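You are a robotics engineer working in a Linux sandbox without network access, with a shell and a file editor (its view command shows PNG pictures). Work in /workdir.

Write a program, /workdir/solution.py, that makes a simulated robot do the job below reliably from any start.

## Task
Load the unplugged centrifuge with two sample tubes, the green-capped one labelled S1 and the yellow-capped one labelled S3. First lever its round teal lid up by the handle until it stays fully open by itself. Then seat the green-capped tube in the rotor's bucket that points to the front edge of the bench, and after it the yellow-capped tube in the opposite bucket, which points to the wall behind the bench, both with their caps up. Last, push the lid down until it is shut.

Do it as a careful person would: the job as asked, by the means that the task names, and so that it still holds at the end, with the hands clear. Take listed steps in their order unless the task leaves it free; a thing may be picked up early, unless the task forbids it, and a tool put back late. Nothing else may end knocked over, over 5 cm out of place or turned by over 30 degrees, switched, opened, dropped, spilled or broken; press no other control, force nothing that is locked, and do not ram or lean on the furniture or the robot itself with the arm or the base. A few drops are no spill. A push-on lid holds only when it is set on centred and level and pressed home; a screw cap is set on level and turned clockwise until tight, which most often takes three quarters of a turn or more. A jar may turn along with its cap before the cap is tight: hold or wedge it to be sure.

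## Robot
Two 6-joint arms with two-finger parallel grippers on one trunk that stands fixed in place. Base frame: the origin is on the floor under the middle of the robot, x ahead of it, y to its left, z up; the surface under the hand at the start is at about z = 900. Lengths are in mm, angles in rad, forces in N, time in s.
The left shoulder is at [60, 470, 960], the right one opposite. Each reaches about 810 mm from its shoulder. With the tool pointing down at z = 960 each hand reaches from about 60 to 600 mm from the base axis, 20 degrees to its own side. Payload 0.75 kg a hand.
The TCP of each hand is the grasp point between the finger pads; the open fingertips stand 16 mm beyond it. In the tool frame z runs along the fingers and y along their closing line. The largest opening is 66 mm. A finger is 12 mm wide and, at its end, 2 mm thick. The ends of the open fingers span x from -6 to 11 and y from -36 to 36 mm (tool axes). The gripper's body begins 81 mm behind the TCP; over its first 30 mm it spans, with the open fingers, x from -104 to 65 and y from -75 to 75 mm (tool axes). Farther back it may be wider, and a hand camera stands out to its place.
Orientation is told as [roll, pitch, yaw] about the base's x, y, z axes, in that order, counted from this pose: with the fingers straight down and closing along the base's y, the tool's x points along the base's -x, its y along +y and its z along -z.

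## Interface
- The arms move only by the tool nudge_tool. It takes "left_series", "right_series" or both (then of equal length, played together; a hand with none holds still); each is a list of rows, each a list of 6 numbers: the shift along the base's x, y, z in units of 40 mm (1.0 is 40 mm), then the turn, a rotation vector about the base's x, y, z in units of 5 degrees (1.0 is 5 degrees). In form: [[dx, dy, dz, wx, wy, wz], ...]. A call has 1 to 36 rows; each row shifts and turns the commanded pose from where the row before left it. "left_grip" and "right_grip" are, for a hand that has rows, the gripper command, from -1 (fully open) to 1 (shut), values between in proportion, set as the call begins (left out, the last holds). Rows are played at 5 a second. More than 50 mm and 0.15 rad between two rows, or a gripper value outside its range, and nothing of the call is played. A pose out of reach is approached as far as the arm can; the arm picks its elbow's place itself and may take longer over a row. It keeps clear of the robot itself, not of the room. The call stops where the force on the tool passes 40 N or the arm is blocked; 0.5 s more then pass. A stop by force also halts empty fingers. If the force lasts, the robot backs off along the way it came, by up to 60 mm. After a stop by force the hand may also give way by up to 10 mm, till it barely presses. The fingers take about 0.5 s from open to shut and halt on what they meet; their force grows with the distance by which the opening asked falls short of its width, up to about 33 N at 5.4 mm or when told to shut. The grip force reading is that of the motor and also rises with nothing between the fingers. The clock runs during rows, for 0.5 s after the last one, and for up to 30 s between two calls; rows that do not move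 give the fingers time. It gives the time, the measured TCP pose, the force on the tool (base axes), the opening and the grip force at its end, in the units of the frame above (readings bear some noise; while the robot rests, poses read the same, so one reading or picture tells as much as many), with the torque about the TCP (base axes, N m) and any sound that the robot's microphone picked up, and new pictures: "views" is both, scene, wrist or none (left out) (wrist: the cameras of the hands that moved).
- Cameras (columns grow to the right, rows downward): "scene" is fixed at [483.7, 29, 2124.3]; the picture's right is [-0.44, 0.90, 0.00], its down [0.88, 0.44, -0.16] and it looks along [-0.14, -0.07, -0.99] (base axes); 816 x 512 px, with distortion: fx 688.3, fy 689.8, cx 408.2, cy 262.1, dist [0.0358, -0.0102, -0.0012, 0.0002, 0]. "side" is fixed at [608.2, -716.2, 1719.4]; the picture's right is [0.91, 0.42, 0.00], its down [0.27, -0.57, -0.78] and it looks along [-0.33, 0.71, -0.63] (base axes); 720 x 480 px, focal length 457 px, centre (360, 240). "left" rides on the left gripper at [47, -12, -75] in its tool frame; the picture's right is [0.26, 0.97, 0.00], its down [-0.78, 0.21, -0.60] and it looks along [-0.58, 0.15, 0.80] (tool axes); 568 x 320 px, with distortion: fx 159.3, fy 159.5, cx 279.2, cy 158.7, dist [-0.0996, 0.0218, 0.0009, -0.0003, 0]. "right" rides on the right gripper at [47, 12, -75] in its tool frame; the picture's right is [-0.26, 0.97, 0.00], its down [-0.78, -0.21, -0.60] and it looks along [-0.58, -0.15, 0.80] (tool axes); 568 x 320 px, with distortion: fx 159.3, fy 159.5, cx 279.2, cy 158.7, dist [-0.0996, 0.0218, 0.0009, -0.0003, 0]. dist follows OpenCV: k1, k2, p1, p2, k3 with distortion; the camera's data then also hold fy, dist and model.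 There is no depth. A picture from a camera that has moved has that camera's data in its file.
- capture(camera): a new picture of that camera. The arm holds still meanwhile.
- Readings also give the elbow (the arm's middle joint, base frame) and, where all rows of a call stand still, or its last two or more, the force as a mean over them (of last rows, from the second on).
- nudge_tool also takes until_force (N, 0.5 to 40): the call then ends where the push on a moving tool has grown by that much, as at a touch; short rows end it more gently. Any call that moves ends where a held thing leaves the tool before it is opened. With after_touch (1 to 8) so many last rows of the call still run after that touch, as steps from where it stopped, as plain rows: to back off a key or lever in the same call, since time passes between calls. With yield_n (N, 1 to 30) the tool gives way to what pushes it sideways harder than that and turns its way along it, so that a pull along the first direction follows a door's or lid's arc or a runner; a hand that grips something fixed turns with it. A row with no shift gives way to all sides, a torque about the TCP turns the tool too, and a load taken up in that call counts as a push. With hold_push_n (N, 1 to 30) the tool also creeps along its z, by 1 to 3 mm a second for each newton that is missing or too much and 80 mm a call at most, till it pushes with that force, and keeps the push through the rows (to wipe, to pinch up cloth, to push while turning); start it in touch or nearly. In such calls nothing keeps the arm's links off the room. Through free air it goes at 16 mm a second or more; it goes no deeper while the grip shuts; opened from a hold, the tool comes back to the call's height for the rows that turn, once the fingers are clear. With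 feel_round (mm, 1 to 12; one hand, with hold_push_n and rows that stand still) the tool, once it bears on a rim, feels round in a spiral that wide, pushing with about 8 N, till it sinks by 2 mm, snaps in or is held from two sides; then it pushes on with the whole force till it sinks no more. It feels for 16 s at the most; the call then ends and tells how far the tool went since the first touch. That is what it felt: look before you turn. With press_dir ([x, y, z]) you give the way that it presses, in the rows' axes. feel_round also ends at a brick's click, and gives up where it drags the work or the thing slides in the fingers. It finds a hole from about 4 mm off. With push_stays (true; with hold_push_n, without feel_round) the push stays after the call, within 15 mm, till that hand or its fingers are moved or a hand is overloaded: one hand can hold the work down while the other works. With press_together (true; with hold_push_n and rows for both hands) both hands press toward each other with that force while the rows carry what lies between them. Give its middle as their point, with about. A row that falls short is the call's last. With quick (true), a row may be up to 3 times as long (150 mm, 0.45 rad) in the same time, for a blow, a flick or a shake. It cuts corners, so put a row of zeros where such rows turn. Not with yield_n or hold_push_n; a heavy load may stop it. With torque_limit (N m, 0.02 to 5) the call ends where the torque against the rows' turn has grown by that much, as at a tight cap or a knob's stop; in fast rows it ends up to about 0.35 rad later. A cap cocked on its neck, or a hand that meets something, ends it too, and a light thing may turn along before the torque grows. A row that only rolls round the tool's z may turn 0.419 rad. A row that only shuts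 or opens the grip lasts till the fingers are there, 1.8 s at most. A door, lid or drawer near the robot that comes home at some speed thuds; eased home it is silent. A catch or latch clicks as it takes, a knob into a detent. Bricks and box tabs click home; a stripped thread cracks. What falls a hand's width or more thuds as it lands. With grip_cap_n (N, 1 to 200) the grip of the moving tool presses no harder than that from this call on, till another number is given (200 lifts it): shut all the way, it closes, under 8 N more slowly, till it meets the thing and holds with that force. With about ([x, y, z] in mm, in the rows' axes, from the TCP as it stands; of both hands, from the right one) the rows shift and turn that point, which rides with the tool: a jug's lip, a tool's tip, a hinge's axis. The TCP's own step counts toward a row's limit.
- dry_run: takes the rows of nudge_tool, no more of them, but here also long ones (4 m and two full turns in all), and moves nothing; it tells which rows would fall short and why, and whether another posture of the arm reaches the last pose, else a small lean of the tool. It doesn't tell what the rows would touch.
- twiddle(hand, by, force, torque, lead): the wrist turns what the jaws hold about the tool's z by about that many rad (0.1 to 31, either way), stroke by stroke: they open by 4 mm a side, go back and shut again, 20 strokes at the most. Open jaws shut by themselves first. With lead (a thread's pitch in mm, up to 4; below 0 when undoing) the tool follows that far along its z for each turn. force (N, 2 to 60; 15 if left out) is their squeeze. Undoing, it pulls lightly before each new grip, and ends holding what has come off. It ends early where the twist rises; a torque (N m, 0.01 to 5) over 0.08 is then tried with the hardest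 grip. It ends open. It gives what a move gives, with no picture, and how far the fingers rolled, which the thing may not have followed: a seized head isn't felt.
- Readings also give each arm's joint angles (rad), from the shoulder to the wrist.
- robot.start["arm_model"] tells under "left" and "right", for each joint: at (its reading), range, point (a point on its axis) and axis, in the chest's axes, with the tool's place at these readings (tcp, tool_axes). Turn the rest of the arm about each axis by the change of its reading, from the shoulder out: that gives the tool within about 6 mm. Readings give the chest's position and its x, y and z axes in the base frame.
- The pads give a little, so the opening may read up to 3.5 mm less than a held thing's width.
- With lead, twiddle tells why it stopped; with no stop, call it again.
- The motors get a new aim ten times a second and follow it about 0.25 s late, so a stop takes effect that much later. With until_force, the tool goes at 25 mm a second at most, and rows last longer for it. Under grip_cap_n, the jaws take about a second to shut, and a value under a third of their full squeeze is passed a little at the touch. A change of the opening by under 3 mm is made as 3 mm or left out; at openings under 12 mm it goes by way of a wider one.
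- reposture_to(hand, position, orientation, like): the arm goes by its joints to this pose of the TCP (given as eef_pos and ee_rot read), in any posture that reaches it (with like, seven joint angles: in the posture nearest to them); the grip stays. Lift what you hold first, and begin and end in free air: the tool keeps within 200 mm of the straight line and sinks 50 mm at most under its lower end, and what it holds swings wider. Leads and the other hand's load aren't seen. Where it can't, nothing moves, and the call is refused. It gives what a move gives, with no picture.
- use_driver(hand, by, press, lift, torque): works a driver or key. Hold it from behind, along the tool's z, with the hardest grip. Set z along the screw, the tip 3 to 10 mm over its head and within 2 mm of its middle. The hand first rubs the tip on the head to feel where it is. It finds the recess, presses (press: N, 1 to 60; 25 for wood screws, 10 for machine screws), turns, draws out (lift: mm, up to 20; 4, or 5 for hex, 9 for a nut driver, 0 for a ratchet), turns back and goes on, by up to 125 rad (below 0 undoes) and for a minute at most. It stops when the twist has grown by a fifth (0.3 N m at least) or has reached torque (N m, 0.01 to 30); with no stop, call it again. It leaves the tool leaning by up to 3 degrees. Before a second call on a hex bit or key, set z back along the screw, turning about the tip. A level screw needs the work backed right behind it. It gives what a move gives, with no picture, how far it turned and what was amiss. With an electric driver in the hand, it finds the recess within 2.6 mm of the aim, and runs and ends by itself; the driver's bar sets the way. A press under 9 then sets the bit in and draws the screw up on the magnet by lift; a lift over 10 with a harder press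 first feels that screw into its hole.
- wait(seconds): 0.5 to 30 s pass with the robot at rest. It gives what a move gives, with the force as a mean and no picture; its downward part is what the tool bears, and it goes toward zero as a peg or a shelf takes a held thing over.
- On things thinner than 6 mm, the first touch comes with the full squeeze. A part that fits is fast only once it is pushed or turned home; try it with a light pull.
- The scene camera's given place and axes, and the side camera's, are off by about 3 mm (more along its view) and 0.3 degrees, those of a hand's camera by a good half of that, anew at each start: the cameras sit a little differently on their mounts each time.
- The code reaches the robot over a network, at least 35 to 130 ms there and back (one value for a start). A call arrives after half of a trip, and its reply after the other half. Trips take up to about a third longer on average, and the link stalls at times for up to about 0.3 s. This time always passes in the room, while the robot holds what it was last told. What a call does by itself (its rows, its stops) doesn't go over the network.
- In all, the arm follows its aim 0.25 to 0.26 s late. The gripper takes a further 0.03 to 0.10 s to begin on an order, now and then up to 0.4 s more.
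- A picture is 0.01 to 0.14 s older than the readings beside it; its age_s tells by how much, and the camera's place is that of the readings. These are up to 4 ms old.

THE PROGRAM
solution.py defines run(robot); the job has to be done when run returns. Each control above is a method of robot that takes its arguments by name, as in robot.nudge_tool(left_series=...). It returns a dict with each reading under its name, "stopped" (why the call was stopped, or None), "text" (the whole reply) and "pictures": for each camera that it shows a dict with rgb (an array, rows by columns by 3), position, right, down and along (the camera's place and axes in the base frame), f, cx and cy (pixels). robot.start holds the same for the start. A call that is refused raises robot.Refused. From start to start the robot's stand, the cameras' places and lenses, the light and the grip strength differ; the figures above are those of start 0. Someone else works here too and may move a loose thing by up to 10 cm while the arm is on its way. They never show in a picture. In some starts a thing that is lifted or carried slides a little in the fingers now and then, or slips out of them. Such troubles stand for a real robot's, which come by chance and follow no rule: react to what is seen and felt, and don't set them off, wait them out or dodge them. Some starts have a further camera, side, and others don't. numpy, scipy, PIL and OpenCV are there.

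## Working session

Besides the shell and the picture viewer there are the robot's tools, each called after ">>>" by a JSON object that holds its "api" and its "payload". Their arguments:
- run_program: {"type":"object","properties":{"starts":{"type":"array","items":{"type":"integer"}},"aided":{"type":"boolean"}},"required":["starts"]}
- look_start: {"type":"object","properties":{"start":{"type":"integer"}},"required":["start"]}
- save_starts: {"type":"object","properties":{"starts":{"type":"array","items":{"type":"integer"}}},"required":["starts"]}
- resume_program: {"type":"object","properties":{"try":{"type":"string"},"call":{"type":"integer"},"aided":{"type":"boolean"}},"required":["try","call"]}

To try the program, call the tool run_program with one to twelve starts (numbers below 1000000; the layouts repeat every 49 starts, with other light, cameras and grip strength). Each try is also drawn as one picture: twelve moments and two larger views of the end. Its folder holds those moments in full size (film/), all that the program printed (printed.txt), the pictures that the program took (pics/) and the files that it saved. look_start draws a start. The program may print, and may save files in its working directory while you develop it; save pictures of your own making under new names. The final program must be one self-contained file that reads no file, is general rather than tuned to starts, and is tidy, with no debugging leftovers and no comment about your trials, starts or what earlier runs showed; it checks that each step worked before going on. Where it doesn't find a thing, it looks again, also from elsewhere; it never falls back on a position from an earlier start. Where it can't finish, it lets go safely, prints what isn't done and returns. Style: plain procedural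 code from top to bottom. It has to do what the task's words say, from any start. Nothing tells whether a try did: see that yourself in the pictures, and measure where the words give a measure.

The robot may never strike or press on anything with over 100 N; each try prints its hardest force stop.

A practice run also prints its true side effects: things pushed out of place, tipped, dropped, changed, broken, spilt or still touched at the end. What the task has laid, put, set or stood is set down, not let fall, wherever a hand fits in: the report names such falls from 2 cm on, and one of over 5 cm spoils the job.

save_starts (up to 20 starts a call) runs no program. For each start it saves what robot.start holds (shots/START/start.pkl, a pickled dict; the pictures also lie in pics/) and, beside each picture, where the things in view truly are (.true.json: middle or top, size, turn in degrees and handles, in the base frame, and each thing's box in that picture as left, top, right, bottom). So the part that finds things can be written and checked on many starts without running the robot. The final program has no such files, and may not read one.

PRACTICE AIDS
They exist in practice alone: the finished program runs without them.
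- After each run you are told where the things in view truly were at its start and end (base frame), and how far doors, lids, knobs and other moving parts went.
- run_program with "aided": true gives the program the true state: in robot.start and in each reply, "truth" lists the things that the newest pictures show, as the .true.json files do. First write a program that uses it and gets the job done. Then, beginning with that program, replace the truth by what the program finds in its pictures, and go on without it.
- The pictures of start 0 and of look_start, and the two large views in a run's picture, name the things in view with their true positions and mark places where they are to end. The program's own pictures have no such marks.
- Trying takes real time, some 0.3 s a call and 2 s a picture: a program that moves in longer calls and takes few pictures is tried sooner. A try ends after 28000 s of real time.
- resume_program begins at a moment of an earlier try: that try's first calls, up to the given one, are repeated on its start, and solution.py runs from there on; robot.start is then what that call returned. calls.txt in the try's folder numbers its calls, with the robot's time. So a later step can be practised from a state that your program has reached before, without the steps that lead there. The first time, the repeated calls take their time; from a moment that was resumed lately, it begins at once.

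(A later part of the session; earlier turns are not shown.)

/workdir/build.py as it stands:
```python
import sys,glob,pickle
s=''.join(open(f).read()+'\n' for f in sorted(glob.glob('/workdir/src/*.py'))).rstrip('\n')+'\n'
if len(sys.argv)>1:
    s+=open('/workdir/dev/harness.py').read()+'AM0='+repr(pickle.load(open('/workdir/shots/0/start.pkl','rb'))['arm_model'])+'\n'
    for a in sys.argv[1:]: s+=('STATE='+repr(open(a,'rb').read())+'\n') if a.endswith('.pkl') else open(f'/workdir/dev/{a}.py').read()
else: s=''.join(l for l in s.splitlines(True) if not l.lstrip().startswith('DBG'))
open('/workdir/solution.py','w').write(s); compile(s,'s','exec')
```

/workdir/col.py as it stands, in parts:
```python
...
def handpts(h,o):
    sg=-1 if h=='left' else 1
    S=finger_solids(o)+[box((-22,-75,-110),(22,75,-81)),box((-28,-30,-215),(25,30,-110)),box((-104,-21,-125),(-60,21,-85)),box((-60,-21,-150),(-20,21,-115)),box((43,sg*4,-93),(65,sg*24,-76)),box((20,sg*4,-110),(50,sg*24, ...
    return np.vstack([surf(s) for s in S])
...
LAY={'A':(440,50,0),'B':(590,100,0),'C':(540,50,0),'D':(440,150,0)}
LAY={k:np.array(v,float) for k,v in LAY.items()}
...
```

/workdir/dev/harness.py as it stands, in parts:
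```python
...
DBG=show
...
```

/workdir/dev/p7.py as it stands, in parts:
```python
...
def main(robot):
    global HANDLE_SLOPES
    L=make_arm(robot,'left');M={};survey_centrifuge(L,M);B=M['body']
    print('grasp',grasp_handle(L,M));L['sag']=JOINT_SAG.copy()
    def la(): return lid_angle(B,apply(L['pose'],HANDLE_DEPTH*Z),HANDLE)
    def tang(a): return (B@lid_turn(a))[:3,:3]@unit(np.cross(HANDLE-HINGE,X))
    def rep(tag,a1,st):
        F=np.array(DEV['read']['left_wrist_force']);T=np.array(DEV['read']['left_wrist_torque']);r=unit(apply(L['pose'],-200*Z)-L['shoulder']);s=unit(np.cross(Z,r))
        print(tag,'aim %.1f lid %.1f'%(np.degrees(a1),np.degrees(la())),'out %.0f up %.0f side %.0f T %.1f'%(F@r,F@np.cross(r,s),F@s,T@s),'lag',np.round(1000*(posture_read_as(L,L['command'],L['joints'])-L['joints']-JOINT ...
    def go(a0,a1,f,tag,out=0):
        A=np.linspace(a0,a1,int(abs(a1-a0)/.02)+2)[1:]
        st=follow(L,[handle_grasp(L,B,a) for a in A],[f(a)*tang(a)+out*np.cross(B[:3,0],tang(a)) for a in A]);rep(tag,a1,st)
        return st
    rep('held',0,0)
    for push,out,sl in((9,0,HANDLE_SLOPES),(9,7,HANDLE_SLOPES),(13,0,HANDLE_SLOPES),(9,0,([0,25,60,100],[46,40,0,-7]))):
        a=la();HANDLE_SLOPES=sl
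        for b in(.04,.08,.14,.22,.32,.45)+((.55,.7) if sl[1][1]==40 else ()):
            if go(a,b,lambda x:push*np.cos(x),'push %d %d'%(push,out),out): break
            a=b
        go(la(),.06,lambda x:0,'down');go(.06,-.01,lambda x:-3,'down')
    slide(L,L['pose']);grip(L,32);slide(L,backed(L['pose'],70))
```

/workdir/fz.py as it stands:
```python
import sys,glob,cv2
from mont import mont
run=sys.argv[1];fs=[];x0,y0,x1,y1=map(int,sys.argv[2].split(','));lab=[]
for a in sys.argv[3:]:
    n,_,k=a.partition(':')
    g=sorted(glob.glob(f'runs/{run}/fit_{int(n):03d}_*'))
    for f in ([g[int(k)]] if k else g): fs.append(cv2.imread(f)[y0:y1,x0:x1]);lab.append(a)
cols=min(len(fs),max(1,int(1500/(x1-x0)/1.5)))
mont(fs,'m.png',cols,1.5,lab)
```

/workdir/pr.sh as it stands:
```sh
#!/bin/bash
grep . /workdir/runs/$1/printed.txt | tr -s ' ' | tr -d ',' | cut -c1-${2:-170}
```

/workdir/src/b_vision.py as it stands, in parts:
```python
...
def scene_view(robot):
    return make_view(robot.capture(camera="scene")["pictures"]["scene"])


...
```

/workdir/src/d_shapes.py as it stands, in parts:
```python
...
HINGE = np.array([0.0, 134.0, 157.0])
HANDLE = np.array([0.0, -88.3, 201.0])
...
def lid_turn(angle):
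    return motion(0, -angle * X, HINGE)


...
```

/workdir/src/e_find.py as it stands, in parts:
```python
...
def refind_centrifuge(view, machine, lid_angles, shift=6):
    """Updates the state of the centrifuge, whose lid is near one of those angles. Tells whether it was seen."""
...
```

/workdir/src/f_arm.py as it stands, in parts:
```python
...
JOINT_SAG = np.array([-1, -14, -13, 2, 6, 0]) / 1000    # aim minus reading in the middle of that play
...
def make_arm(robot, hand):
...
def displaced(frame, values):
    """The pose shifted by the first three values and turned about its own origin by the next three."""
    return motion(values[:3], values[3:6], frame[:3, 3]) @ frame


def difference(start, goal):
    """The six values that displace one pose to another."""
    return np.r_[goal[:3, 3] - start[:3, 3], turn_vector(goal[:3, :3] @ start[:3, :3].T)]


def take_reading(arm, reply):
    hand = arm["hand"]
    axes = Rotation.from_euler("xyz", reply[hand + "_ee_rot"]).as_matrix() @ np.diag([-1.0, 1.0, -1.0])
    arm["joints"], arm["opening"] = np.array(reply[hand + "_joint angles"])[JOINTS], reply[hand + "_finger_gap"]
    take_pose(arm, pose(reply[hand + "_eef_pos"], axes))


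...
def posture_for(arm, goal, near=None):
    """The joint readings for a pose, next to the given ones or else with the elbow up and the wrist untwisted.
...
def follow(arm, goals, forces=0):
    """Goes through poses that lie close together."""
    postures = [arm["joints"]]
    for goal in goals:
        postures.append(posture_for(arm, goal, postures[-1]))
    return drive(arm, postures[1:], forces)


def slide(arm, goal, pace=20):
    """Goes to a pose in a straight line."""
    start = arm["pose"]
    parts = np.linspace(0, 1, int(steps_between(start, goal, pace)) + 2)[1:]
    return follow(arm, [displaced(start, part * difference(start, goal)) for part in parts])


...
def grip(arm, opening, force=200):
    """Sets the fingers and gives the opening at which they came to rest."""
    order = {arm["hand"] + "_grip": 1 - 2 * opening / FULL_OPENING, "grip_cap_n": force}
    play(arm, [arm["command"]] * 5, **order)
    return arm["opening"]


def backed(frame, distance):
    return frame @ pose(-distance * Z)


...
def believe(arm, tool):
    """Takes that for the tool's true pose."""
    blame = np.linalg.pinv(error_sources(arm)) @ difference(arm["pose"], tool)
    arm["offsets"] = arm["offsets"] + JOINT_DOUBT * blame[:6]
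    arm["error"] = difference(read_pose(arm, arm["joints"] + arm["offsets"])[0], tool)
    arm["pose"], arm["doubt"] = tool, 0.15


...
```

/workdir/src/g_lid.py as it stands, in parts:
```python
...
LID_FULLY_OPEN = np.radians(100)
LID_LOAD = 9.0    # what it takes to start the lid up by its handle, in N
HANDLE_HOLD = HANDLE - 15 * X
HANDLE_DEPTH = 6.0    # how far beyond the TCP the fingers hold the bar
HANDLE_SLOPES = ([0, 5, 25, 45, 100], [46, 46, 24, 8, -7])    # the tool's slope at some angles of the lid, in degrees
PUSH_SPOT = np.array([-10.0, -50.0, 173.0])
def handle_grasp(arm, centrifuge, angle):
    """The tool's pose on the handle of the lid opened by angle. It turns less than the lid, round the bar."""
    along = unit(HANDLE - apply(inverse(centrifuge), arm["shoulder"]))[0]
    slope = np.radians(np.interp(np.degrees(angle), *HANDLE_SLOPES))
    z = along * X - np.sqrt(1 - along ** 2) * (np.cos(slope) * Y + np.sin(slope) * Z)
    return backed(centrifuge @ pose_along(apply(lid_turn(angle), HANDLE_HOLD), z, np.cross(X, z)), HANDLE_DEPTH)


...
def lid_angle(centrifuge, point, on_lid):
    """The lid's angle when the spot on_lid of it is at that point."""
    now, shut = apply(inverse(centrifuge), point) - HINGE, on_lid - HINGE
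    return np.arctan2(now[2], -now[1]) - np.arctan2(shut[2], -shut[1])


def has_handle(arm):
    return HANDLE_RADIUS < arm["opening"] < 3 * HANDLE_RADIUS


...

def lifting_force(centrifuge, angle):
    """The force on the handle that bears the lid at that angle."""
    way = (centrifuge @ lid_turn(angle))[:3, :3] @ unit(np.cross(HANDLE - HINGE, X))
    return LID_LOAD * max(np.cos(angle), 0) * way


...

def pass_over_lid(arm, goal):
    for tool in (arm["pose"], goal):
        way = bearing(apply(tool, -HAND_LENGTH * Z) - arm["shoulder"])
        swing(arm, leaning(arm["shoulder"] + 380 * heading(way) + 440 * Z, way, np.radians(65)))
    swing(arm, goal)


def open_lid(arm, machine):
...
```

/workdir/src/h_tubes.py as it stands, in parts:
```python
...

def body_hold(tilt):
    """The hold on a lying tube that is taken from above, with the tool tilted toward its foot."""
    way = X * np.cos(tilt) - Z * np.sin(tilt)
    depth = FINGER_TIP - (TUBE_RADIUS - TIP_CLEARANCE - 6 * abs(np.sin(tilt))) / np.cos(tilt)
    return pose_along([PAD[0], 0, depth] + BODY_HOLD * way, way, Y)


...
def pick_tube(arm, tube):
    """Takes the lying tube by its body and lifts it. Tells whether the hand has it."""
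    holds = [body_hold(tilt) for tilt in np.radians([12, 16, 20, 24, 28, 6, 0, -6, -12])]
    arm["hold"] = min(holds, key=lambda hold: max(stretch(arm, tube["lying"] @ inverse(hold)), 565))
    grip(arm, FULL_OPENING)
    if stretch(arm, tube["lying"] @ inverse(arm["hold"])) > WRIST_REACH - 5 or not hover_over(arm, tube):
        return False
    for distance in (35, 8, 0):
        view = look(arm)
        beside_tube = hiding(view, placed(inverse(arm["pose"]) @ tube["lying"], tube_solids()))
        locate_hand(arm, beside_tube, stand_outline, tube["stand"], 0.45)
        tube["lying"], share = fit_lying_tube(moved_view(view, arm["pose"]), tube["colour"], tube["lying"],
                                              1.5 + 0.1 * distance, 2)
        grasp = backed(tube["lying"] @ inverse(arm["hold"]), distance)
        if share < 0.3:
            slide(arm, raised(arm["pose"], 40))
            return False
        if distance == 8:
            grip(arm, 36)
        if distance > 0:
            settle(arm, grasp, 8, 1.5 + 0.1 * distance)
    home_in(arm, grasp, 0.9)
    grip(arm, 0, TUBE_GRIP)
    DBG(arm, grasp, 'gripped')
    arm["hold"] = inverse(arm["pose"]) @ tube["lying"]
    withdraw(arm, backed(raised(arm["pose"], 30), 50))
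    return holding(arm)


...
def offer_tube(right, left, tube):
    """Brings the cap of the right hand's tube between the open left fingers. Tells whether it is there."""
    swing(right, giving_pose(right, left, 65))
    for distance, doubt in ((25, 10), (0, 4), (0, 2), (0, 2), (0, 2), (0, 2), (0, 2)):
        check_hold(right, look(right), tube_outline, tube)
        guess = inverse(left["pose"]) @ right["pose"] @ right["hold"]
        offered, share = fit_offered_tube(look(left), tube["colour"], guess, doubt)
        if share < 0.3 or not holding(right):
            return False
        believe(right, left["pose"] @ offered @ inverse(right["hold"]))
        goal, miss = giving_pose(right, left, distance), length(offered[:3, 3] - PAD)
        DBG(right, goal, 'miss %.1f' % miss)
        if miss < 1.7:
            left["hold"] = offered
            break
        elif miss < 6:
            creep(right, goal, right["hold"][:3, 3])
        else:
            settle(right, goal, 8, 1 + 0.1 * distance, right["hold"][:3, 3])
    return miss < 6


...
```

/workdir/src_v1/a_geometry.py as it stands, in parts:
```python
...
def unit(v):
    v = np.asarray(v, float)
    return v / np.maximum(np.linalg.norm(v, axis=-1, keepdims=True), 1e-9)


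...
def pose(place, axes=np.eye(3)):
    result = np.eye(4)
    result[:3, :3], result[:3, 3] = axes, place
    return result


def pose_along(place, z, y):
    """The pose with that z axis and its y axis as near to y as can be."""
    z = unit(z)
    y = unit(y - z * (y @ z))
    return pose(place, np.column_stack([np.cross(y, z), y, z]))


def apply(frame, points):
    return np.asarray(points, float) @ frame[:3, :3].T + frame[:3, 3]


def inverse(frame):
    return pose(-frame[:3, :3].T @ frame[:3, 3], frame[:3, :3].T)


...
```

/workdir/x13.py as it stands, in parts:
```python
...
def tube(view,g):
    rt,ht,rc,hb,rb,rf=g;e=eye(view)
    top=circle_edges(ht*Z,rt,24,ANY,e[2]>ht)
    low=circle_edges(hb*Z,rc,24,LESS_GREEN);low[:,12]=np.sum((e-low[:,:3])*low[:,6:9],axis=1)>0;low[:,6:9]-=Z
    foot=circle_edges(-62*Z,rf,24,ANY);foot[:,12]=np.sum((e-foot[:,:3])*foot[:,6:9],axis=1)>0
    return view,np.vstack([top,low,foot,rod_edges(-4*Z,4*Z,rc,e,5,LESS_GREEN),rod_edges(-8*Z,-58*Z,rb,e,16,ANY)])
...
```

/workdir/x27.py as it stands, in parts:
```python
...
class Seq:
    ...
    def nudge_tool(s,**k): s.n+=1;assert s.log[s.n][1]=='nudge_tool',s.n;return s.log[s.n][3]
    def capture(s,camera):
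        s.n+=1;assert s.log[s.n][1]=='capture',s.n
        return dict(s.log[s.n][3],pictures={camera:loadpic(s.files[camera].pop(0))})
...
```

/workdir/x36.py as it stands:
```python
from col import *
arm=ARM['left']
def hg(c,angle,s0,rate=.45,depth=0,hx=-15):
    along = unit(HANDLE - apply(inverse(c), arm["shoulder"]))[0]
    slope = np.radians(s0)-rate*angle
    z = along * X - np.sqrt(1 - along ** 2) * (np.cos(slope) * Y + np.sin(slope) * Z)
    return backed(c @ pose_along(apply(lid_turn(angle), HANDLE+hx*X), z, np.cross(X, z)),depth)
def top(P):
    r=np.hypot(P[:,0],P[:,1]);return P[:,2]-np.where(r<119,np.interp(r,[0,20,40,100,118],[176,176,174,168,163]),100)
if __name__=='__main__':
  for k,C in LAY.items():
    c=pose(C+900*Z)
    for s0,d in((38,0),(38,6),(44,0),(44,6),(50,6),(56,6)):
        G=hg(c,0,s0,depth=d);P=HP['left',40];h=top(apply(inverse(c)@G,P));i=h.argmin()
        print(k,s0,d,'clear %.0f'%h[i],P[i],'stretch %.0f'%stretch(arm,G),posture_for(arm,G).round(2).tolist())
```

```bash
cd /workdir && ./pr.sh 024_start29 130 | grep -v 'stopped in'
```

```text
grasp True
held aim 0.0 lid 0.0 out 6 up 6 side -1 T 0.6 lag [-7 4 12 -25] [0.58 0.89 0.66] 
push 9 0 aim 2.3 lid 1.8 out -30 up -7 side -6 T -0.2 lag [-27 -57 -8 -39] [0.57 0.88 0.67] 
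push 9 0 aim 4.6 lid 3.5 out -21 up -8 side -6 T -0.3 lag [-29 -59 -13 -32] [0.57 0.86 0.69] 
push 9 0 aim 8.0 lid 7.7 out 22 up -7 side -9 T 0.8 lag [-35 -60 11 -47] [0.54 0.89 0.65] 
push 9 0 aim 12.6 lid 12.4 out 21 up -9 side -10 T 0.8 lag [-40 -55 4 -40] [0.48 0.96 0.56] 
push 9 0 aim 18.3 lid 18.1 out 18 up -7 side -9 T 0.9 lag [-43 -53 2 -34] [0.42 1.04 0.45] 
push 9 0 aim 25.8 lid 25.3 out 16 up -8 side -10 T 0.8 lag [-49 -54 13 -44] [0.35 1.12 0.34] 
down aim 3.4 lid 4.3 out 9 up 4 side 2 T 0.4 lag [-1 10 17 -8] [0.56 0.87 0.67] 
 [17] t=36.1 ['heard: click']
down aim -0.6 lid 0.1 out 5 up 7 side 4 T -0.1 lag [5 17 31 -7] [0.57 0.9 0.64] 
push 9 7 aim 2.3 lid 2.1 out -3 up 2 side -0 T -0.3 lag [1 14 13 -6] [0.57 0.88 0.66] STOP
down aim 3.4 lid 3.1 out -14 up -9 side 1 T -0.5 lag [1 -23 8 -5] [0.57 0.87 0.68] 
down aim -0.6 lid 0.2 out 3 up 2 side 3 T -0.6 lag [11 25 15 14] [0.57 0.92 0.62] 
push 13 0 aim 2.3 lid 10.1 out 4 up -8 side -4 T 0.6 lag [-12 -46 8 -26] [0.55 0.85 0.64] 
push 13 0 aim 4.6 lid 12.6 out -8 up -7 side -6 T 0.3 lag [-15 -38 17 -36] [0.55 0.82 0.68] 
push 13 0 aim 8.0 lid 12.7 out 35 up -13 side -8 T 0.7 lag [-25 -73 37 -41] [0.54 0.85 0.63] 
push 13 0 aim 12.6 lid 12.6 out -28 up -1 side 3 T -0.4 lag [1 14 13 -6] [0.53 0.86 0.62] STOP
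down aim 3.4 lid 12.3 out -23 up -1 side 4 T -0.5 lag [1 14 13 -6] [0.52 0.9 0.58] STOP
down aim -0.6 lid 7.1 out 18 up -3 side -2 T 0.5 lag [1 14 13 -6] [0.56 0.87 0.62] STOP
push 9 0 aim 2.3 lid 8.2 out 31 up -8 side -4 T 0.6 lag [-6 -6 10 -4] [0.55 0.88 0.61] 
push 9 0 aim 4.6 lid 9.7 out 10 up -16 side -5 T -0.2 lag [-12 -40 4 -5] [0.54 0.87 0.63] 
push 9 0 aim 8.0 lid 11.3 out 6 up -17 side -5 T -0.4 lag [-18 -50 7 -8] [0.54 0.85 0.65] 
push 9 0 aim 12.6 lid 13.1 out 8 up -19 side -9 T -0.5 lag [-26 -70 19 -16] [0.54 0.83 0.68] 
push 9 0 aim 18.3 lid 13.2 out -5 up -1 side -0 T -0.0 lag [1 14 13 -6] [0.54 0.83 0.68] STOP
down aim 3.4 lid 13.0 out -21 up -2 side 3 T -0.4 lag [1 14 13 -6] [0.53 0.84 0.67] STOP
down aim -0.6 lid 3.0 out 36 up -3 side 4 T 0.4 lag [10 34 23 22] [0.56 0.91 0.61] 
real 119 calls 36
```

```bash
cd /workdir && python - <<'E'
s=open('dev/p7.py').read()
a=s.index("    for push,out,sl")
s=s[:a]+'''    def yl(n,d,y,tag):
        r=robot.nudge_tool(left_series=[(tang(la())*d/40).tolist()+[0,0,0]]*n,yield_n=y);take_reading(L,r);rep(tag,0,r['stopped'])
        z=(inverse(B)@L['pose'])[:3,2];p=apply(inverse(B@lid_turn(la()))@L['pose'],HANDLE_DEPTH*Z)-HANDLE
        print('      slope %.1f'%np.degrees(np.arctan2(-z[2],-z[1])),p,L['opening'],r['time']);return r
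    for k in range(9):
        r=yl(5,6,2,'y2')
        if k==2: print(r['text'][:400])
        if la()>1.2: break
    L['command']=L['read']
    go(la(),.06,lambda x:0,'down');go(.06,-.01,lambda x:-3,'down')
    for k in range(3):
        yl(20,6,5,'y5 long')
        if la()>1.1: break
    L['command']=L['read'];grip(L,32);slide(L,backed(L['pose'],70))
'''
open('dev/p8.py','w').write(s)
E
python build.py p8
```

```text
(no output)
```

>>> {"api": "run_program", "payload": {"starts": [29], "aided": true}}

```text
start 29: the program ran to its end; ended at 57 s after 26 calls; force stops 4, the hardest at 40 N; side effects: none; picture: runs/025_start29/film.png
truly, at the start (base frame, mm): centrifuge lid middle [540.0, 51.0, 1063.0], turned to -0.0 degrees (shut 0.0, open 100.0); sample tube middle [522.0, -200.0, 938.0], turned -90.0 degrees; sample tube middle [522.0, -320.0, 938.0], turned -90.0 degrees; notebook cover middle [490.0, 500.0, 912.0], turned to -0.0 degrees (shut 0.0, open 175.0); notebook middle [490.0, 500.0, 905.0], turned -90.0 degrees; tube cap middle [493.0, -320.0, 938.0], turned -90.0 degrees; bench centrifuge cord middle [557.0, 328.0, 911.0]; tube cap middle [493.0, -200.0, 938.0], turned -90.0 degrees; tube stand middle [540.0, -260.0, 915.0], turned -90.0 degrees; marker pen middle [650.0, 500.0, 909.0], turned -90.0 degrees
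truly, at the end (base frame, mm): centrifuge lid middle [540.0, 89.0, 1151.0], turned to 42.2 degrees (shut 0.0, open 100.0); sample tube middle [522.0, -200.0, 938.0], turned -90.0 degrees; sample tube middle [522.0, -320.0, 938.0], turned -90.0 degrees; centrifuge rotor middle [540.0, 50.0, 994.0], turned to 0.0 degrees (shut 0.0, open 360.0); tube cap middle [493.0, -320.0, 938.0], turned -90.0 degrees; bench centrifuge middle [540.0, 52.0, 976.0], turned 0.0 degrees; tube cap middle [493.0, -200.0, 938.0], turned -90.0 degrees; tube stand middle [540.0, -260.0, 915.0], turned -90.0 degrees; centrifuge start button middle [570.0, -82.0, 942.0], slid to -0.0 (shut 0.0, open 3.0); centrifuge stop button middle [598.0, -82.0, 942.0], slid to -0.0 (shut 0.0, open 3.0); centrifuge mains switch middle [635.0, -85.0, 941.0], turned to -12.0 degrees (shut -12.0, open 12.0)
truly, parts that move: centrifuge lid turns from 0 (shut) to 100 (open) degrees: -0 at the start, -0 to 42.2 on the way, 42.2 at the end; notebook cover turns from 0 (shut) to 175 (open) degrees: -0 at the start, -0 to -0 on the way, -0 at the end; centrifuge rotor turns from 0 (shut) to 360 (open) degrees: -0 at the start, -0 to -0 on the way, 0 at the end; centrifuge start button slides from 0 (shut) to 3 (open) mm: -0 at the start, -0 to -0 on the way, -0 at the end; centrifuge stop button slides from 0 (shut) to 3 (open) mm: -0 at the start, -0 to -0 on the way, -0 at the end; centrifuge mains switch turns from -12 (shut) to 12 (open) degrees: -12 at the start, -12 to -12 on the way, -12 at the end
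```

```bash
cd /workdir && ./pr.sh 025_start29 150 | grep -v 'stopped in' | sed 's/lag \[[^]]*\]//; s/aim 0.0//'
```

```text
grasp True
held  lid -0.2 out 4 up 6 side -0 T 0.6  [0.58 0.9 0.65] 
y2  lid 3.5 out 1 up 1 side -1 T -0.1  [0.59 0.81 0.74] STOP
 slope 48.5 [-14.6 -0.5 0.1] 9.8 20.7
y2  lid 9.6 out -37 up -1 side 1 T -0.5  [0.59 0.72 0.84] 
 slope 49.4 [-14.6 -0.1 0. ] 9.8 22.3
y2  lid 11.6 out 19 up 1 side -0 T 0.5  [0.6 0.68 0.88] STOP
 slope 49.6 [-14.1 -0.7 0.1] 9.8 23.5
time: 23.5
left_eef_pos: [513.0 -27.1 1156.4]
left_ee_rot: [-0.948 -0.461 0.611]
left_wrist_force: [9.7 -12.1 10.8]
left_wrist_torque: [0.33 0.38 0.0]
left_finger_gap: 9.8
left_grip_force: 20.5
left_joint angles: [0.892 0.6 0.0 0.675 -0.269 0.876 1.323]
left_elbow: [197.0 299.9 1174.2]
right_eef_pos: [300.2 -469.9 1158.3]
right_ee_rot: [-0.002 0.009 0.003]
right_wrist_force: [-
y2  lid 17.3 out -39 up -3 side 1 T -0.5  [0.61 0.58 0.96] 
 slope 50.3 [-14.3 -0.5 0.1] 9.8 25.3
y2  lid 24.3 out -37 up -1 side 1 T -0.5  [0.64 0.43 1.09] 
 slope 50.9 [-13.4 -1.6 0.3] 9.8 27.1
y2  lid 31.7 out -15 up -3 side 2 T -0.6  [0.66 0.3 1.18] 
 slope 50.0 [-11.4 -5.1 1. ] 9.8 28.8
y2  lid 32.1 out -1 up -10 side -0 T -0.5  [0.66 0.29 1.19] 
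 slope 49.7 [-11.4 -4.3 0.8] 9.8 30.3
y2  lid 34.7 out 9 up -13 side -2 T 0.2  [0.66 0.27 1.21] 
 slope 49.5 [-12. -5.2 1. ] 9.8 31.6
y2  lid 38.4 out 6 up -13 side -2 T 0.1  [0.65 0.25 1.24] 
 slope 49.6 [-11.6 -4.4 0.9] 9.8 32.8
down aim 3.4 lid 14.8 out 20 up -1 side 4 T 0.0  [0.48 0.92 0.65] 
down aim -0.6 lid 7.4 out 28 up -1 side 1 T 0.2  [0.49 0.98 0.61] 
y5 long  lid 28.2 out 12 up -5 side -1 T -0.1  [0.48 0.7 0.93] 
 slope 47.2 [-23.5 -0.2 0. ] 9.8 48.6
y5 long  lid 40.6 out 29 up -2 side 0 T 0.4  [0.47 0.57 1.08] STOP
 slope 48.3 [-22.9 -3.1 0.6] 9.9 51.4
y5 long  lid 45.3 out -35 up -0 side 2 T -0.5  [0.44 0.58 1.1] STOP
 slope 47.7 [-23. -3.8 0.8] 9.8 53.5
real 103 calls 26
```

```bash
cd /workdir && python - <<'E'
from x36 import *
P28=handpts('left',28)
for k,C in LAY.items():
    c=pose(C+900*Z);out=[]
    for s0 in(38,40,42,46):
        G=hg(c,0,s0,depth=6);h=top(apply(inverse(c)@G,P28));t=P28[:,2]>-20
        out.append('%d: tip %.0f rail %.0f e%.2f'%(s0,h[t].min(),h[~t].min(),posture_for(arm,G)[2]))
    print(k,out)
s=open('dev/p7.py').read()
a=s.index("    def go(")
s=s[:a].replace("    L=make","    HANDLE_SLOPES=([0,25,45,100],[42,19,6,-7])\n    L=make")+'''    def go(a1,f,tag,out=0,ds=.02):
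        a0=la();A=np.linspace(a0,a1,int(abs(a1-a0)/ds)+2)[1:];dev=difference(handle_grasp(L,B,a0),L['pose']);r=unit(apply(L['pose'],-200*Z)-L['shoulder'])
        st=follow(L,[displaced(handle_grasp(L,B,a),dev*(a1-a)/(a1-a0)) for a in A],[min(1,(i+1)/3)*(f(a)*tang(a)+out*r) for i,a in enumerate(A)]);rep(tag+' '+(st or '')[10:18],a1,st)
        return st
    rep('held',0,0)
    for push,out in((6,8),(6,4),(6,0),(6,14),(3,8),(6,-5)):
        go(.4,lambda x:push*np.cos(x),'push %d %d'%(push,out),out)
        go(.06,lambda x:0,'    down',-4);go(-.005,lambda x:-3,'    down');print('       gap',L['opening'])
    slide(L,L['pose']);grip(L,32);slide(L,backed(L['pose'],70))
'''
open('dev/p8.py','w').write(s)
E
python build.py p8
```

```text
A ['38: tip 11 rail 8 e1.33', '40: tip 11 rail 11 e1.30', '42: tip 11 rail 14 e1.27', '46: tip 10 rail 17 e1.20']
B ['38: tip 10 rail -1 e1.05', '40: tip 10 rail 2 e1.02', '42: tip 11 rail 5 e0.99', '46: tip 11 rail 11 e0.93']
C ['38: tip 11 rail 3 e0.99', '40: tip 11 rail 6 e0.95', '42: tip 11 rail 9 e0.92', '46: tip 10 rail 15 e0.83']
D ['38: tip 11 rail 4 e1.73', '40: tip 11 rail 7 e1.71', '42: tip 11 rail 10 e1.69', '46: tip 10 rail 16 e1.64']
```

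>>> {"api": "run_program", "payload": {"starts": [29], "aided": true}}

```text
start 29: the program ran to its end; ended at 81 s after 30 calls; force stops 6, the hardest at 42 N; side effects: none; picture: runs/026_start29/film.png
truly, at the start (base frame, mm): centrifuge lid middle [540.0, 51.0, 1063.0], turned to -0.0 degrees (shut 0.0, open 100.0); sample tube middle [522.0, -200.0, 938.0], turned -90.0 degrees; sample tube middle [522.0, -320.0, 938.0], turned -90.0 degrees; notebook cover middle [490.0, 500.0, 912.0], turned to -0.0 degrees (shut 0.0, open 175.0); notebook middle [490.0, 500.0, 905.0], turned -90.0 degrees; tube cap middle [493.0, -320.0, 938.0], turned -90.0 degrees; bench centrifuge cord middle [557.0, 328.0, 911.0]; tube cap middle [493.0, -200.0, 938.0], turned -90.0 degrees; tube stand middle [540.0, -260.0, 915.0], turned -90.0 degrees; marker pen middle [650.0, 500.0, 909.0], turned -90.0 degrees
truly, at the end (base frame, mm): centrifuge lid middle [534.0, 47.0, 1077.0], turned to 5.9 degrees (shut 0.0, open 100.0); sample tube middle [522.0, -200.0, 938.0], turned -90.0 degrees; sample tube middle [522.0, -320.0, 938.0], turned -90.0 degrees; centrifuge rotor middle [534.0, 45.0, 994.0], turned to -0.9 degrees (shut 0.0, open 360.0); bench centrifuge middle [534.0, 47.0, 976.0], turned -1.0 degrees; centrifuge start button middle [561.0, -87.0, 942.0], slid to -0.0 (shut 0.0, open 3.0); centrifuge stop button middle [589.0, -88.0, 942.0], slid to -0.0 (shut 0.0, open 3.0); centrifuge mains switch middle [626.0, -91.0, 941.0], turned to -12.0 degrees (shut -12.0, open 12.0); tube cap middle [493.0, -200.0, 938.0], turned -90.0 degrees; tube cap middle [493.0, -320.0, 938.0], turned -90.0 degrees; tube stand middle [540.0,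 -260.0, 915.0], turned -90.0 degrees; bench centrifuge cord middle [556.0, 326.0, 911.0]
truly, parts that move: centrifuge lid turns from 0 (shut) to 100 (open) degrees: -0 at the start, -0 to 26.1 on the way, 5.9 at the end; notebook cover turns from 0 (shut) to 175 (open) degrees: -0 at the start, -0 to -0 on the way, -0 at the end; centrifuge rotor turns from 0 (shut) to 360 (open) degrees: -0 at the start, -0.9 to -0 on the way, -0.9 at the end; centrifuge start button slides from 0 (shut) to 3 (open) mm: -0 at the start, -0 to -0 on the way, -0 at the end; centrifuge stop button slides from 0 (shut) to 3 (open) mm: -0 at the start, -0 to -0 on the way, -0 at the end; centrifuge mains switch turns from -12 (shut) to 12 (open) degrees: -12 at the start, -12 to -12 on the way, -12 at the end
```

```bash
cd /workdir && ./pr.sh 026_start29 150 | grep -v 'stopped in\|click' | sed 's/lag \[[^]]*\]//; s/aim 0.0//'
```

```text
grasp True
held  lid 0.2 out -2 up 5 side -2 T 0.6  [0.54 0.98 0.55] 
push 6 8 row 14 aim 22.9 lid 11.9 out -15 up -0 side 2 T -0.5  [0.45 1.09 0.34] STOP
 down aim 3.4 lid 8.1 out 4 up -3 side 6 T -0.7  [0.5 0.99 0.49] 
 down aim -0.3 lid 1.5 out 33 up -5 side 3 T 0.3  [0.54 0.98 0.52] 
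 gap 8.0
push 6 4 row 13 aim 22.9 lid 8.9 out -20 up 0 side 3 T -0.5  [0.48 1.04 0.4] STOP
 down aim 3.4 lid 7.8 out 4 up -4 side 5 T -0.6  [0.5 1.0 0.47] 
 down aim -0.3 lid 1.8 out 21 up -6 side 5 T -0.6  [0.54 0.98 0.51] 
 gap 7.4
push 6 0 row 13 aim 22.9 lid 8.8 out -15 up 1 side 2 T -0.5  [0.48 1.05 0.38] STOP
 down aim 3.4 lid 8.3 out 5 up -4 side 5 T -0.6  [0.5 0.99 0.48] 
 down aim -0.3 lid 1.8 out 17 up -6 side 5 T -0.6  [0.54 0.99 0.51] 
 gap 7.5
push 6 14 aim 22.9 lid 22.3 out 26 up -16 side -5 T 1.1  [0.39 1.13 0.23] 
 down row 19 aim 3.4 lid 10.4 out 12 up -2 side -1 T 0.6  [0.49 0.99 0.47] STOP
 down aim -0.3 lid 4.2 out 34 up -6 side 3 T -0.6  [0.52 0.99 0.5] 
 gap 6.7
push 3 8 row 17 aim 22.9 lid 17.8 out -11 up -1 side 2 T -0.4  [0.4 1.14 0.26] STOP
 down aim 3.4 lid 8.4 out 12 up -4 side 2 T -0.6  [0.49 1.0 0.48] 
 down row 9 ( aim -0.3 lid 2.3 out -0 up -2 side 2 T 0.4  [0.53 0.99 0.51] STOP
 gap 6.7
push 6 -5 aim 22.9 lid 24.3 out 21 up -8 side -11 T 0.5  [0.35 1.15 0.27] 
 down aim 3.4 lid 8.6 out 1 up -1 side 1 T -0.6  [0.49 1.0 0.49] 
 down aim -0.3 lid 3.9 out 33 up -2 side 0 T 0.5  [0.52 0.98 0.52] 
 gap 6.7
real 142 calls 30
```

```bash
cd /workdir && python - <<'E'
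s=open('dev/p7.py').read()
a=s.index("    def go(")
s=s[:a].replace("    L=make","    HANDLE_SLOPES=([0,25,45,100],[42,19,6,-7])\n    L=make")+'''    rep('held',0,0)
    for a1 in np.arange(.04,.5,.04):
        A=(a1-.02,a1)
        st=follow(L,[handle_grasp(L,B,a) for a in A],[6*tang(a) for a in A]);rep('',a1,st)
        print('        bar',apply(inverse(B@lid_turn(la()))@L['pose'],HANDLE_DEPTH*Z)-HANDLE_HOLD,np.degrees(difference(handle_grasp(L,B,a1),L['pose'])[3:]),L['joints'][3].round(2),L['opening'],DEV['read']['left_wrist_torque'],[t['now'] for t in robot.capture(camera='scene')['truth'] if t['name']=='centrifuge lid'])
        if st: break
    robot.capture(camera='left')
    slide(L,L['pose']);grip(L,32);slide(L,backed(L['pose'],70))
'''
open('dev/p8.py','w').write(s)
E
python build.py p8
```

```text
(no output)
```

>>> {"api": "run_program", "payload": {"starts": [29], "aided": true}}

```text
start 29: the program ran to its end; ended at 31 s after 21 calls; force stops 1, the hardest at 40 N; side effects: none; picture: runs/027_start29/film.png
truly, at the start (base frame, mm): centrifuge lid middle [540.0, 51.0, 1063.0], turned to -0.0 degrees (shut 0.0, open 100.0); sample tube middle [522.0, -200.0, 938.0], turned -90.0 degrees; sample tube middle [522.0, -320.0, 938.0], turned -90.0 degrees; notebook cover middle [490.0, 500.0, 912.0], turned to -0.0 degrees (shut 0.0, open 175.0); notebook middle [490.0, 500.0, 905.0], turned -90.0 degrees; tube cap middle [493.0, -320.0, 938.0], turned -90.0 degrees; bench centrifuge cord middle [557.0, 328.0, 911.0]; tube cap middle [493.0, -200.0, 938.0], turned -90.0 degrees; tube stand middle [540.0, -260.0, 915.0], turned -90.0 degrees; marker pen middle [650.0, 500.0, 909.0], turned -90.0 degrees
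truly, at the end (base frame, mm): centrifuge lid middle [540.0, 51.0, 1063.0], turned to -0.0 degrees (shut 0.0, open 100.0); sample tube middle [522.0, -200.0, 938.0], turned -90.0 degrees; sample tube middle [522.0, -320.0, 938.0], turned -90.0 degrees; centrifuge rotor middle [540.0, 50.0, 994.0], turned to 0.0 degrees (shut 0.0, open 360.0); bench centrifuge middle [540.0, 52.0, 976.0], turned 0.0 degrees; centrifuge start button middle [570.0, -82.0, 942.0], slid to -0.0 (shut 0.0, open 3.0); centrifuge stop button middle [598.0, -82.0, 942.0], slid to -0.0 (shut 0.0, open 3.0); centrifuge mains switch middle [635.0, -84.0, 941.0], turned to -12.0 degrees (shut -12.0, open 12.0); tube cap middle [493.0, -200.0, 938.0], turned -90.0 degrees; tube cap middle [493.0, -320.0, 938.0], turned -90.0 degrees; tube stand middle [540.0, -260.0, 915.0], turned -90.0 degrees; bench centrifuge cord middle [557.0, 328.0, 911.0]
truly, parts that move: centrifuge lid turns from 0 (shut) to 100 (open) degrees: -0 at the start, -0 to 0.4 on the way, -0 at the end; notebook cover turns from 0 (shut) to 175 (open) degrees: -0 at the start, -0 to -0 on the way, -0 at the end; centrifuge rotor turns from 0 (shut) to 360 (open) degrees: -0 at the start, -0 to -0 on the way, 0 at the end; centrifuge start button slides from 0 (shut) to 3 (open) mm: -0 at the start, -0 to -0 on the way, -0 at the end; centrifuge stop button slides from 0 (shut) to 3 (open) mm: -0 at the start, -0 to -0 on the way, -0 at the end; centrifuge mains switch turns from -12 (shut) to 12 (open) degrees: -12 at the start, -12 to -12 on the way, -12 at the end
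```

```bash
cd /workdir && ./pr.sh 027_start29 150 | grep -v 'stopped in\|click' | sed 's/aim 0.0//'
```

```text
grasp True
held  lid 0.1 out -5 up 7 side -0 T 0.6 lag [-8 7 6 -20] [0.54 0.98 0.55] 
 aim 2.3 lid 0.3 out 14 up -6 side -7 T 0.8 lag [-22 -57 18 -56] [0.54 0.99 0.53] 
 bar [ 1.2 -0.2 0. ] [1.3 0.5 0.9] -0.36 9.8 [0.69 0.46 0.34] [0.1]
 aim 4.6 lid 0.6 out 24 up -11 side -8 T 0.8 lag [-25 -62 5 -41] [0.53 1.02 0.49] 
 bar [ 1.4 0.2 -0. ] [1.8 0.5 0.7] -0.35 9.8 [0.71 0.4 0.28] [0.3]
 aim 6.9 lid 0.7 out 27 up -13 side -9 T 0.8 lag [-28 -76 7 -40] [0.52 1.03 0.46] 
 bar [ 1.8 -0.1 0. ] [2.1 1.1 0.5] -0.32 9.8 [0.66 0.47 0.27] [0.4]
 aim 9.2 lid 0.6 out -13 up 1 side 2 T -0.4 lag [1 14 13 -6] [0.51 1.05 0.44] STOP
 bar [ 1.5 -0.1 0. ] [2.9 1.5 0.5] -0.31 9.8 [-0.41 -0.2 -0.23] [0.4]
real 59 calls 21
```

```bash
cd /workdir && python - <<'E'
p='src/g_lid.py';s=open(p).read()
a=s.index('def lifting_force');b=s.index('def pass_over_lid')
s=s[:a]+'''def lead_handle(arm, machine, step, extra):
    """Leads the handle along its arc by that step, with the force that bears the lid and so much more."""
    body, goals, forces = machine["body"], [], []
    stray = difference(handle_grasp(arm, body, machine["lid"]), arm["pose"])
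    for part in np.linspace(0, 1, int(step / 0.02) + 2)[1:]:
        angle = machine["lid"] + part * step
        way = (body @ lid_turn(angle))[:3, :3] @ unit(np.cross(HANDLE - HINGE, X))
        goals.append(displaced(handle_grasp(arm, body, angle), (1 - part) * stray))
        forces.append((LID_LOAD * np.cos(angle) + extra) * way)
    stopped = follow(arm, goals, forces)
    machine["lid"] = lid_angle(body, apply(arm["pose"], HANDLE_DEPTH * Z), HANDLE)
    return stopped


def lever_lid(arm, machine):
    """Raises the lid until it is fully open or the handle is lost. Where it lags, it is pulled harder."""
    arm["sag"], extra = JOINT_SAG.copy(), 0.0
    for _ in range(24):
        lack = LID_FULLY_OPEN - machine["lid"]
        if lack < np.radians(0.7) or not has_handle(arm) or extra > (12 if lack > 0.14 else 7):
            break
        step = min(lack - 0.08, np.clip(machine["lid"], 0.05, 0.4)) if lack > 0.14 else min(lack + 0.01, 0.05)
        aim = machine["lid"] + step
        if not lead_handle(arm, machine, step, extra):
            extra += 35 * (aim - machine["lid"])
        if machine["lid"] > np.radians(85):
            refind_centrifuge(scene_view(arm["robot"]), machine, [machine["lid"]])
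            handle = apply(machine["body"] @ lid_turn(machine["lid"]), HANDLE_HOLD)
            believe(arm, pose(handle - apply(arm["pose"], HANDLE_DEPTH * Z)) @ arm["pose"])
        DBG(arm, None, 'aim %.1f lid %.1f extra %.1f' % (np.degrees(aim), np.degrees(machine["lid"]), extra))


'''+s[b:]
s=s.replace('[46, 46, 24, 8, -7]','[44, 44, 24, 8, -7]').replace('LID_LOAD = 9.0 ','LID_LOAD = 10.0 ')
open(p,'w').write(s)

p='src/h_tubes.py';s=open(p).read()
s=s.replace('''def body_hold(''','''def centred(hold):
    """The hold once the closing fingers have brought the tube to their middle."""
    return pose_along(hold[:3, 3] * [1, 0, 1], hold[:3, 2] * [1, 0, 1], Y)


def body_hold(''',1)
s=s.replace('''    arm["hold"] = inverse(arm["pose"]) @ tube["lying"]
''','''    arm["hold"] = centred(inverse(arm["pose"]) @ tube["lying"])
''').replace('left["hold"] = offered','left["hold"] = centred(offered)')
open(p,'w').write(s)
E
cat > dev/p9.py <<'E'
def main(robot):
    L=make_arm(robot,'left');M={};print(open_lid(L,M),np.degrees(M['lid']))
E
python build.py p9; python fz.py 023_start26 400,0,730,400 135 141; cp m.png a.png; ./pr.sh 023_start26 130 | grep -v 'fit\[\|believe' | grep -B5 'hold\[141'; ./pr.sh 023_start25 130 | grep 'miss\|hold\[[678].\] l\|gripped l' | head -12
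```

```text
 hold[134] l share 0.54 slid [-0.2 -0.3 0.1] [-0. 0.2 0. ] cap [ 1.1 -0. 10.9] tilt 54.5
[134] line [ 0.7 -0.8 9.4] l t 237.4 [ 590.7 49.2 1089.6] F [ 20. -21. 8.] gap 17.8 q [0.76 0.62 0.81 -0.44 0.87 0.62]
[136] push [-1.3 0.1 -9.2] l t 241.0 [ 589.8 49.3 1071.2] F [ 4. -4. -3.] gap 17.8 q [0.76 0.62 0.86 -0.45 0.84 0.64]
[138] push [ 0.4 -1.1 -18.8] l t 243.2 [ 591.6 49.2 1061.6] F [ 20. -20. 6.] gap 17.8 q [0.76 0.62 0.89 -0.46 0.81 0.65]
[140] push [ 1.3 0.2 -29.8] l t 245.3 [ 592.5 49.6 1050.6] F [ 18. -19. 5.] gap 17.8 q [0.76 0.63 0.93 -0.48 0.78 0.68]
 hold[141] l share 0.71 slid [-3.6 -0.2 1.7] [ 0.9 -10.6 0. ] cap [ 1.7 -0.2 6.6] tilt 43.8
[48] miss 70.8 r t 103.9 [ 454.6 -71.1 1074.2] err [ 31.3 -30.2 -15.6] [-0.7 0.5 0.1] F [16. 10. 0.] gap 14.8 q [0.6 0.23 1.6 1.11
[51] miss 24.8 r t 107.6 [ 422. -41. 1088.7] err [ 11.6 -19.1 -11.2] [-1.2 0.3 -0.1] F [12. 8. -2.] gap 14.8 q [0.71 0.19 1.6 1.04
[57] miss 2.7 r t 114.6 [ 411.3 -24.2 1098.5] err [ 1. -1.6 -1.5] [ 0.6 -0.6 0.6] F [-3. -1. -1.] gap 14.8 q [0.76 0.19 1.58 1.01 
[60] miss 1.7 r t 117.6 [ 410.1 -23.2 1098. ] err [-0.4 -0.2 -1.7] [0.2 0.1 0.2] F [ -7. -10. -4.] gap 14.8 q [0.76 0.19 1.58 0.99
[63] miss 2.8 r t 120.6 [ 411.2 -21.7 1102.2] err [0.9 1.1 2.4] [ 0.5 -0. 0.1] F [-7. -6. -2.] gap 14.8 q [0.76 0.19 1.57 0.99 0.6
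[66] miss 1.4 r t 123.5 [ 410.2 -22.6 1098.3] err [-0.2 0.5 -1.5] [ 0.3 -0. 0.3] F [5. 3. 4.] gap 14.8 q [0.76 0.2 1.57 0.99 0.63 
[67] gripped l t 128.2 [ 373. 4.2 1130.8] F [-2. 4. -1.] gap 18.0 q [0.99 0.04 1.72 0.0 0.17 -0.8]
 hold[73] l share 0.63 slid [-1.2 1.6 0.4] [-0.6 -0.6 0. ] cap [4.6 0.5 9.1] tilt 37.8
 hold[77] l share 0.64 slid [-0.3 0.4 0.1] [-0.5 -0.2 0. ] cap [4.7 0.9 8.9] tilt 37.6
 hold[79] l share 0.53 slid [-1.6 0.5 -0.6] [-1.2 6.4 -0. ] cap [6.3 1.4 8.2] tilt 44.0
 hold[85] l share 0.58 slid [ 2.2 -0.6 0.5] [ 0.9 -5.8 0. ] cap [4.5 0.8 9.7] tilt 38.2
[100] miss 68.3 r t 188.3 [ 444. -72. 1065.6] err [ 22.4 -31.4 -19.8] [-0.5 0.1 0.5] F [14. 9. -0.] gap 14.8 q [0.6 0.23 1.64 1.19
```

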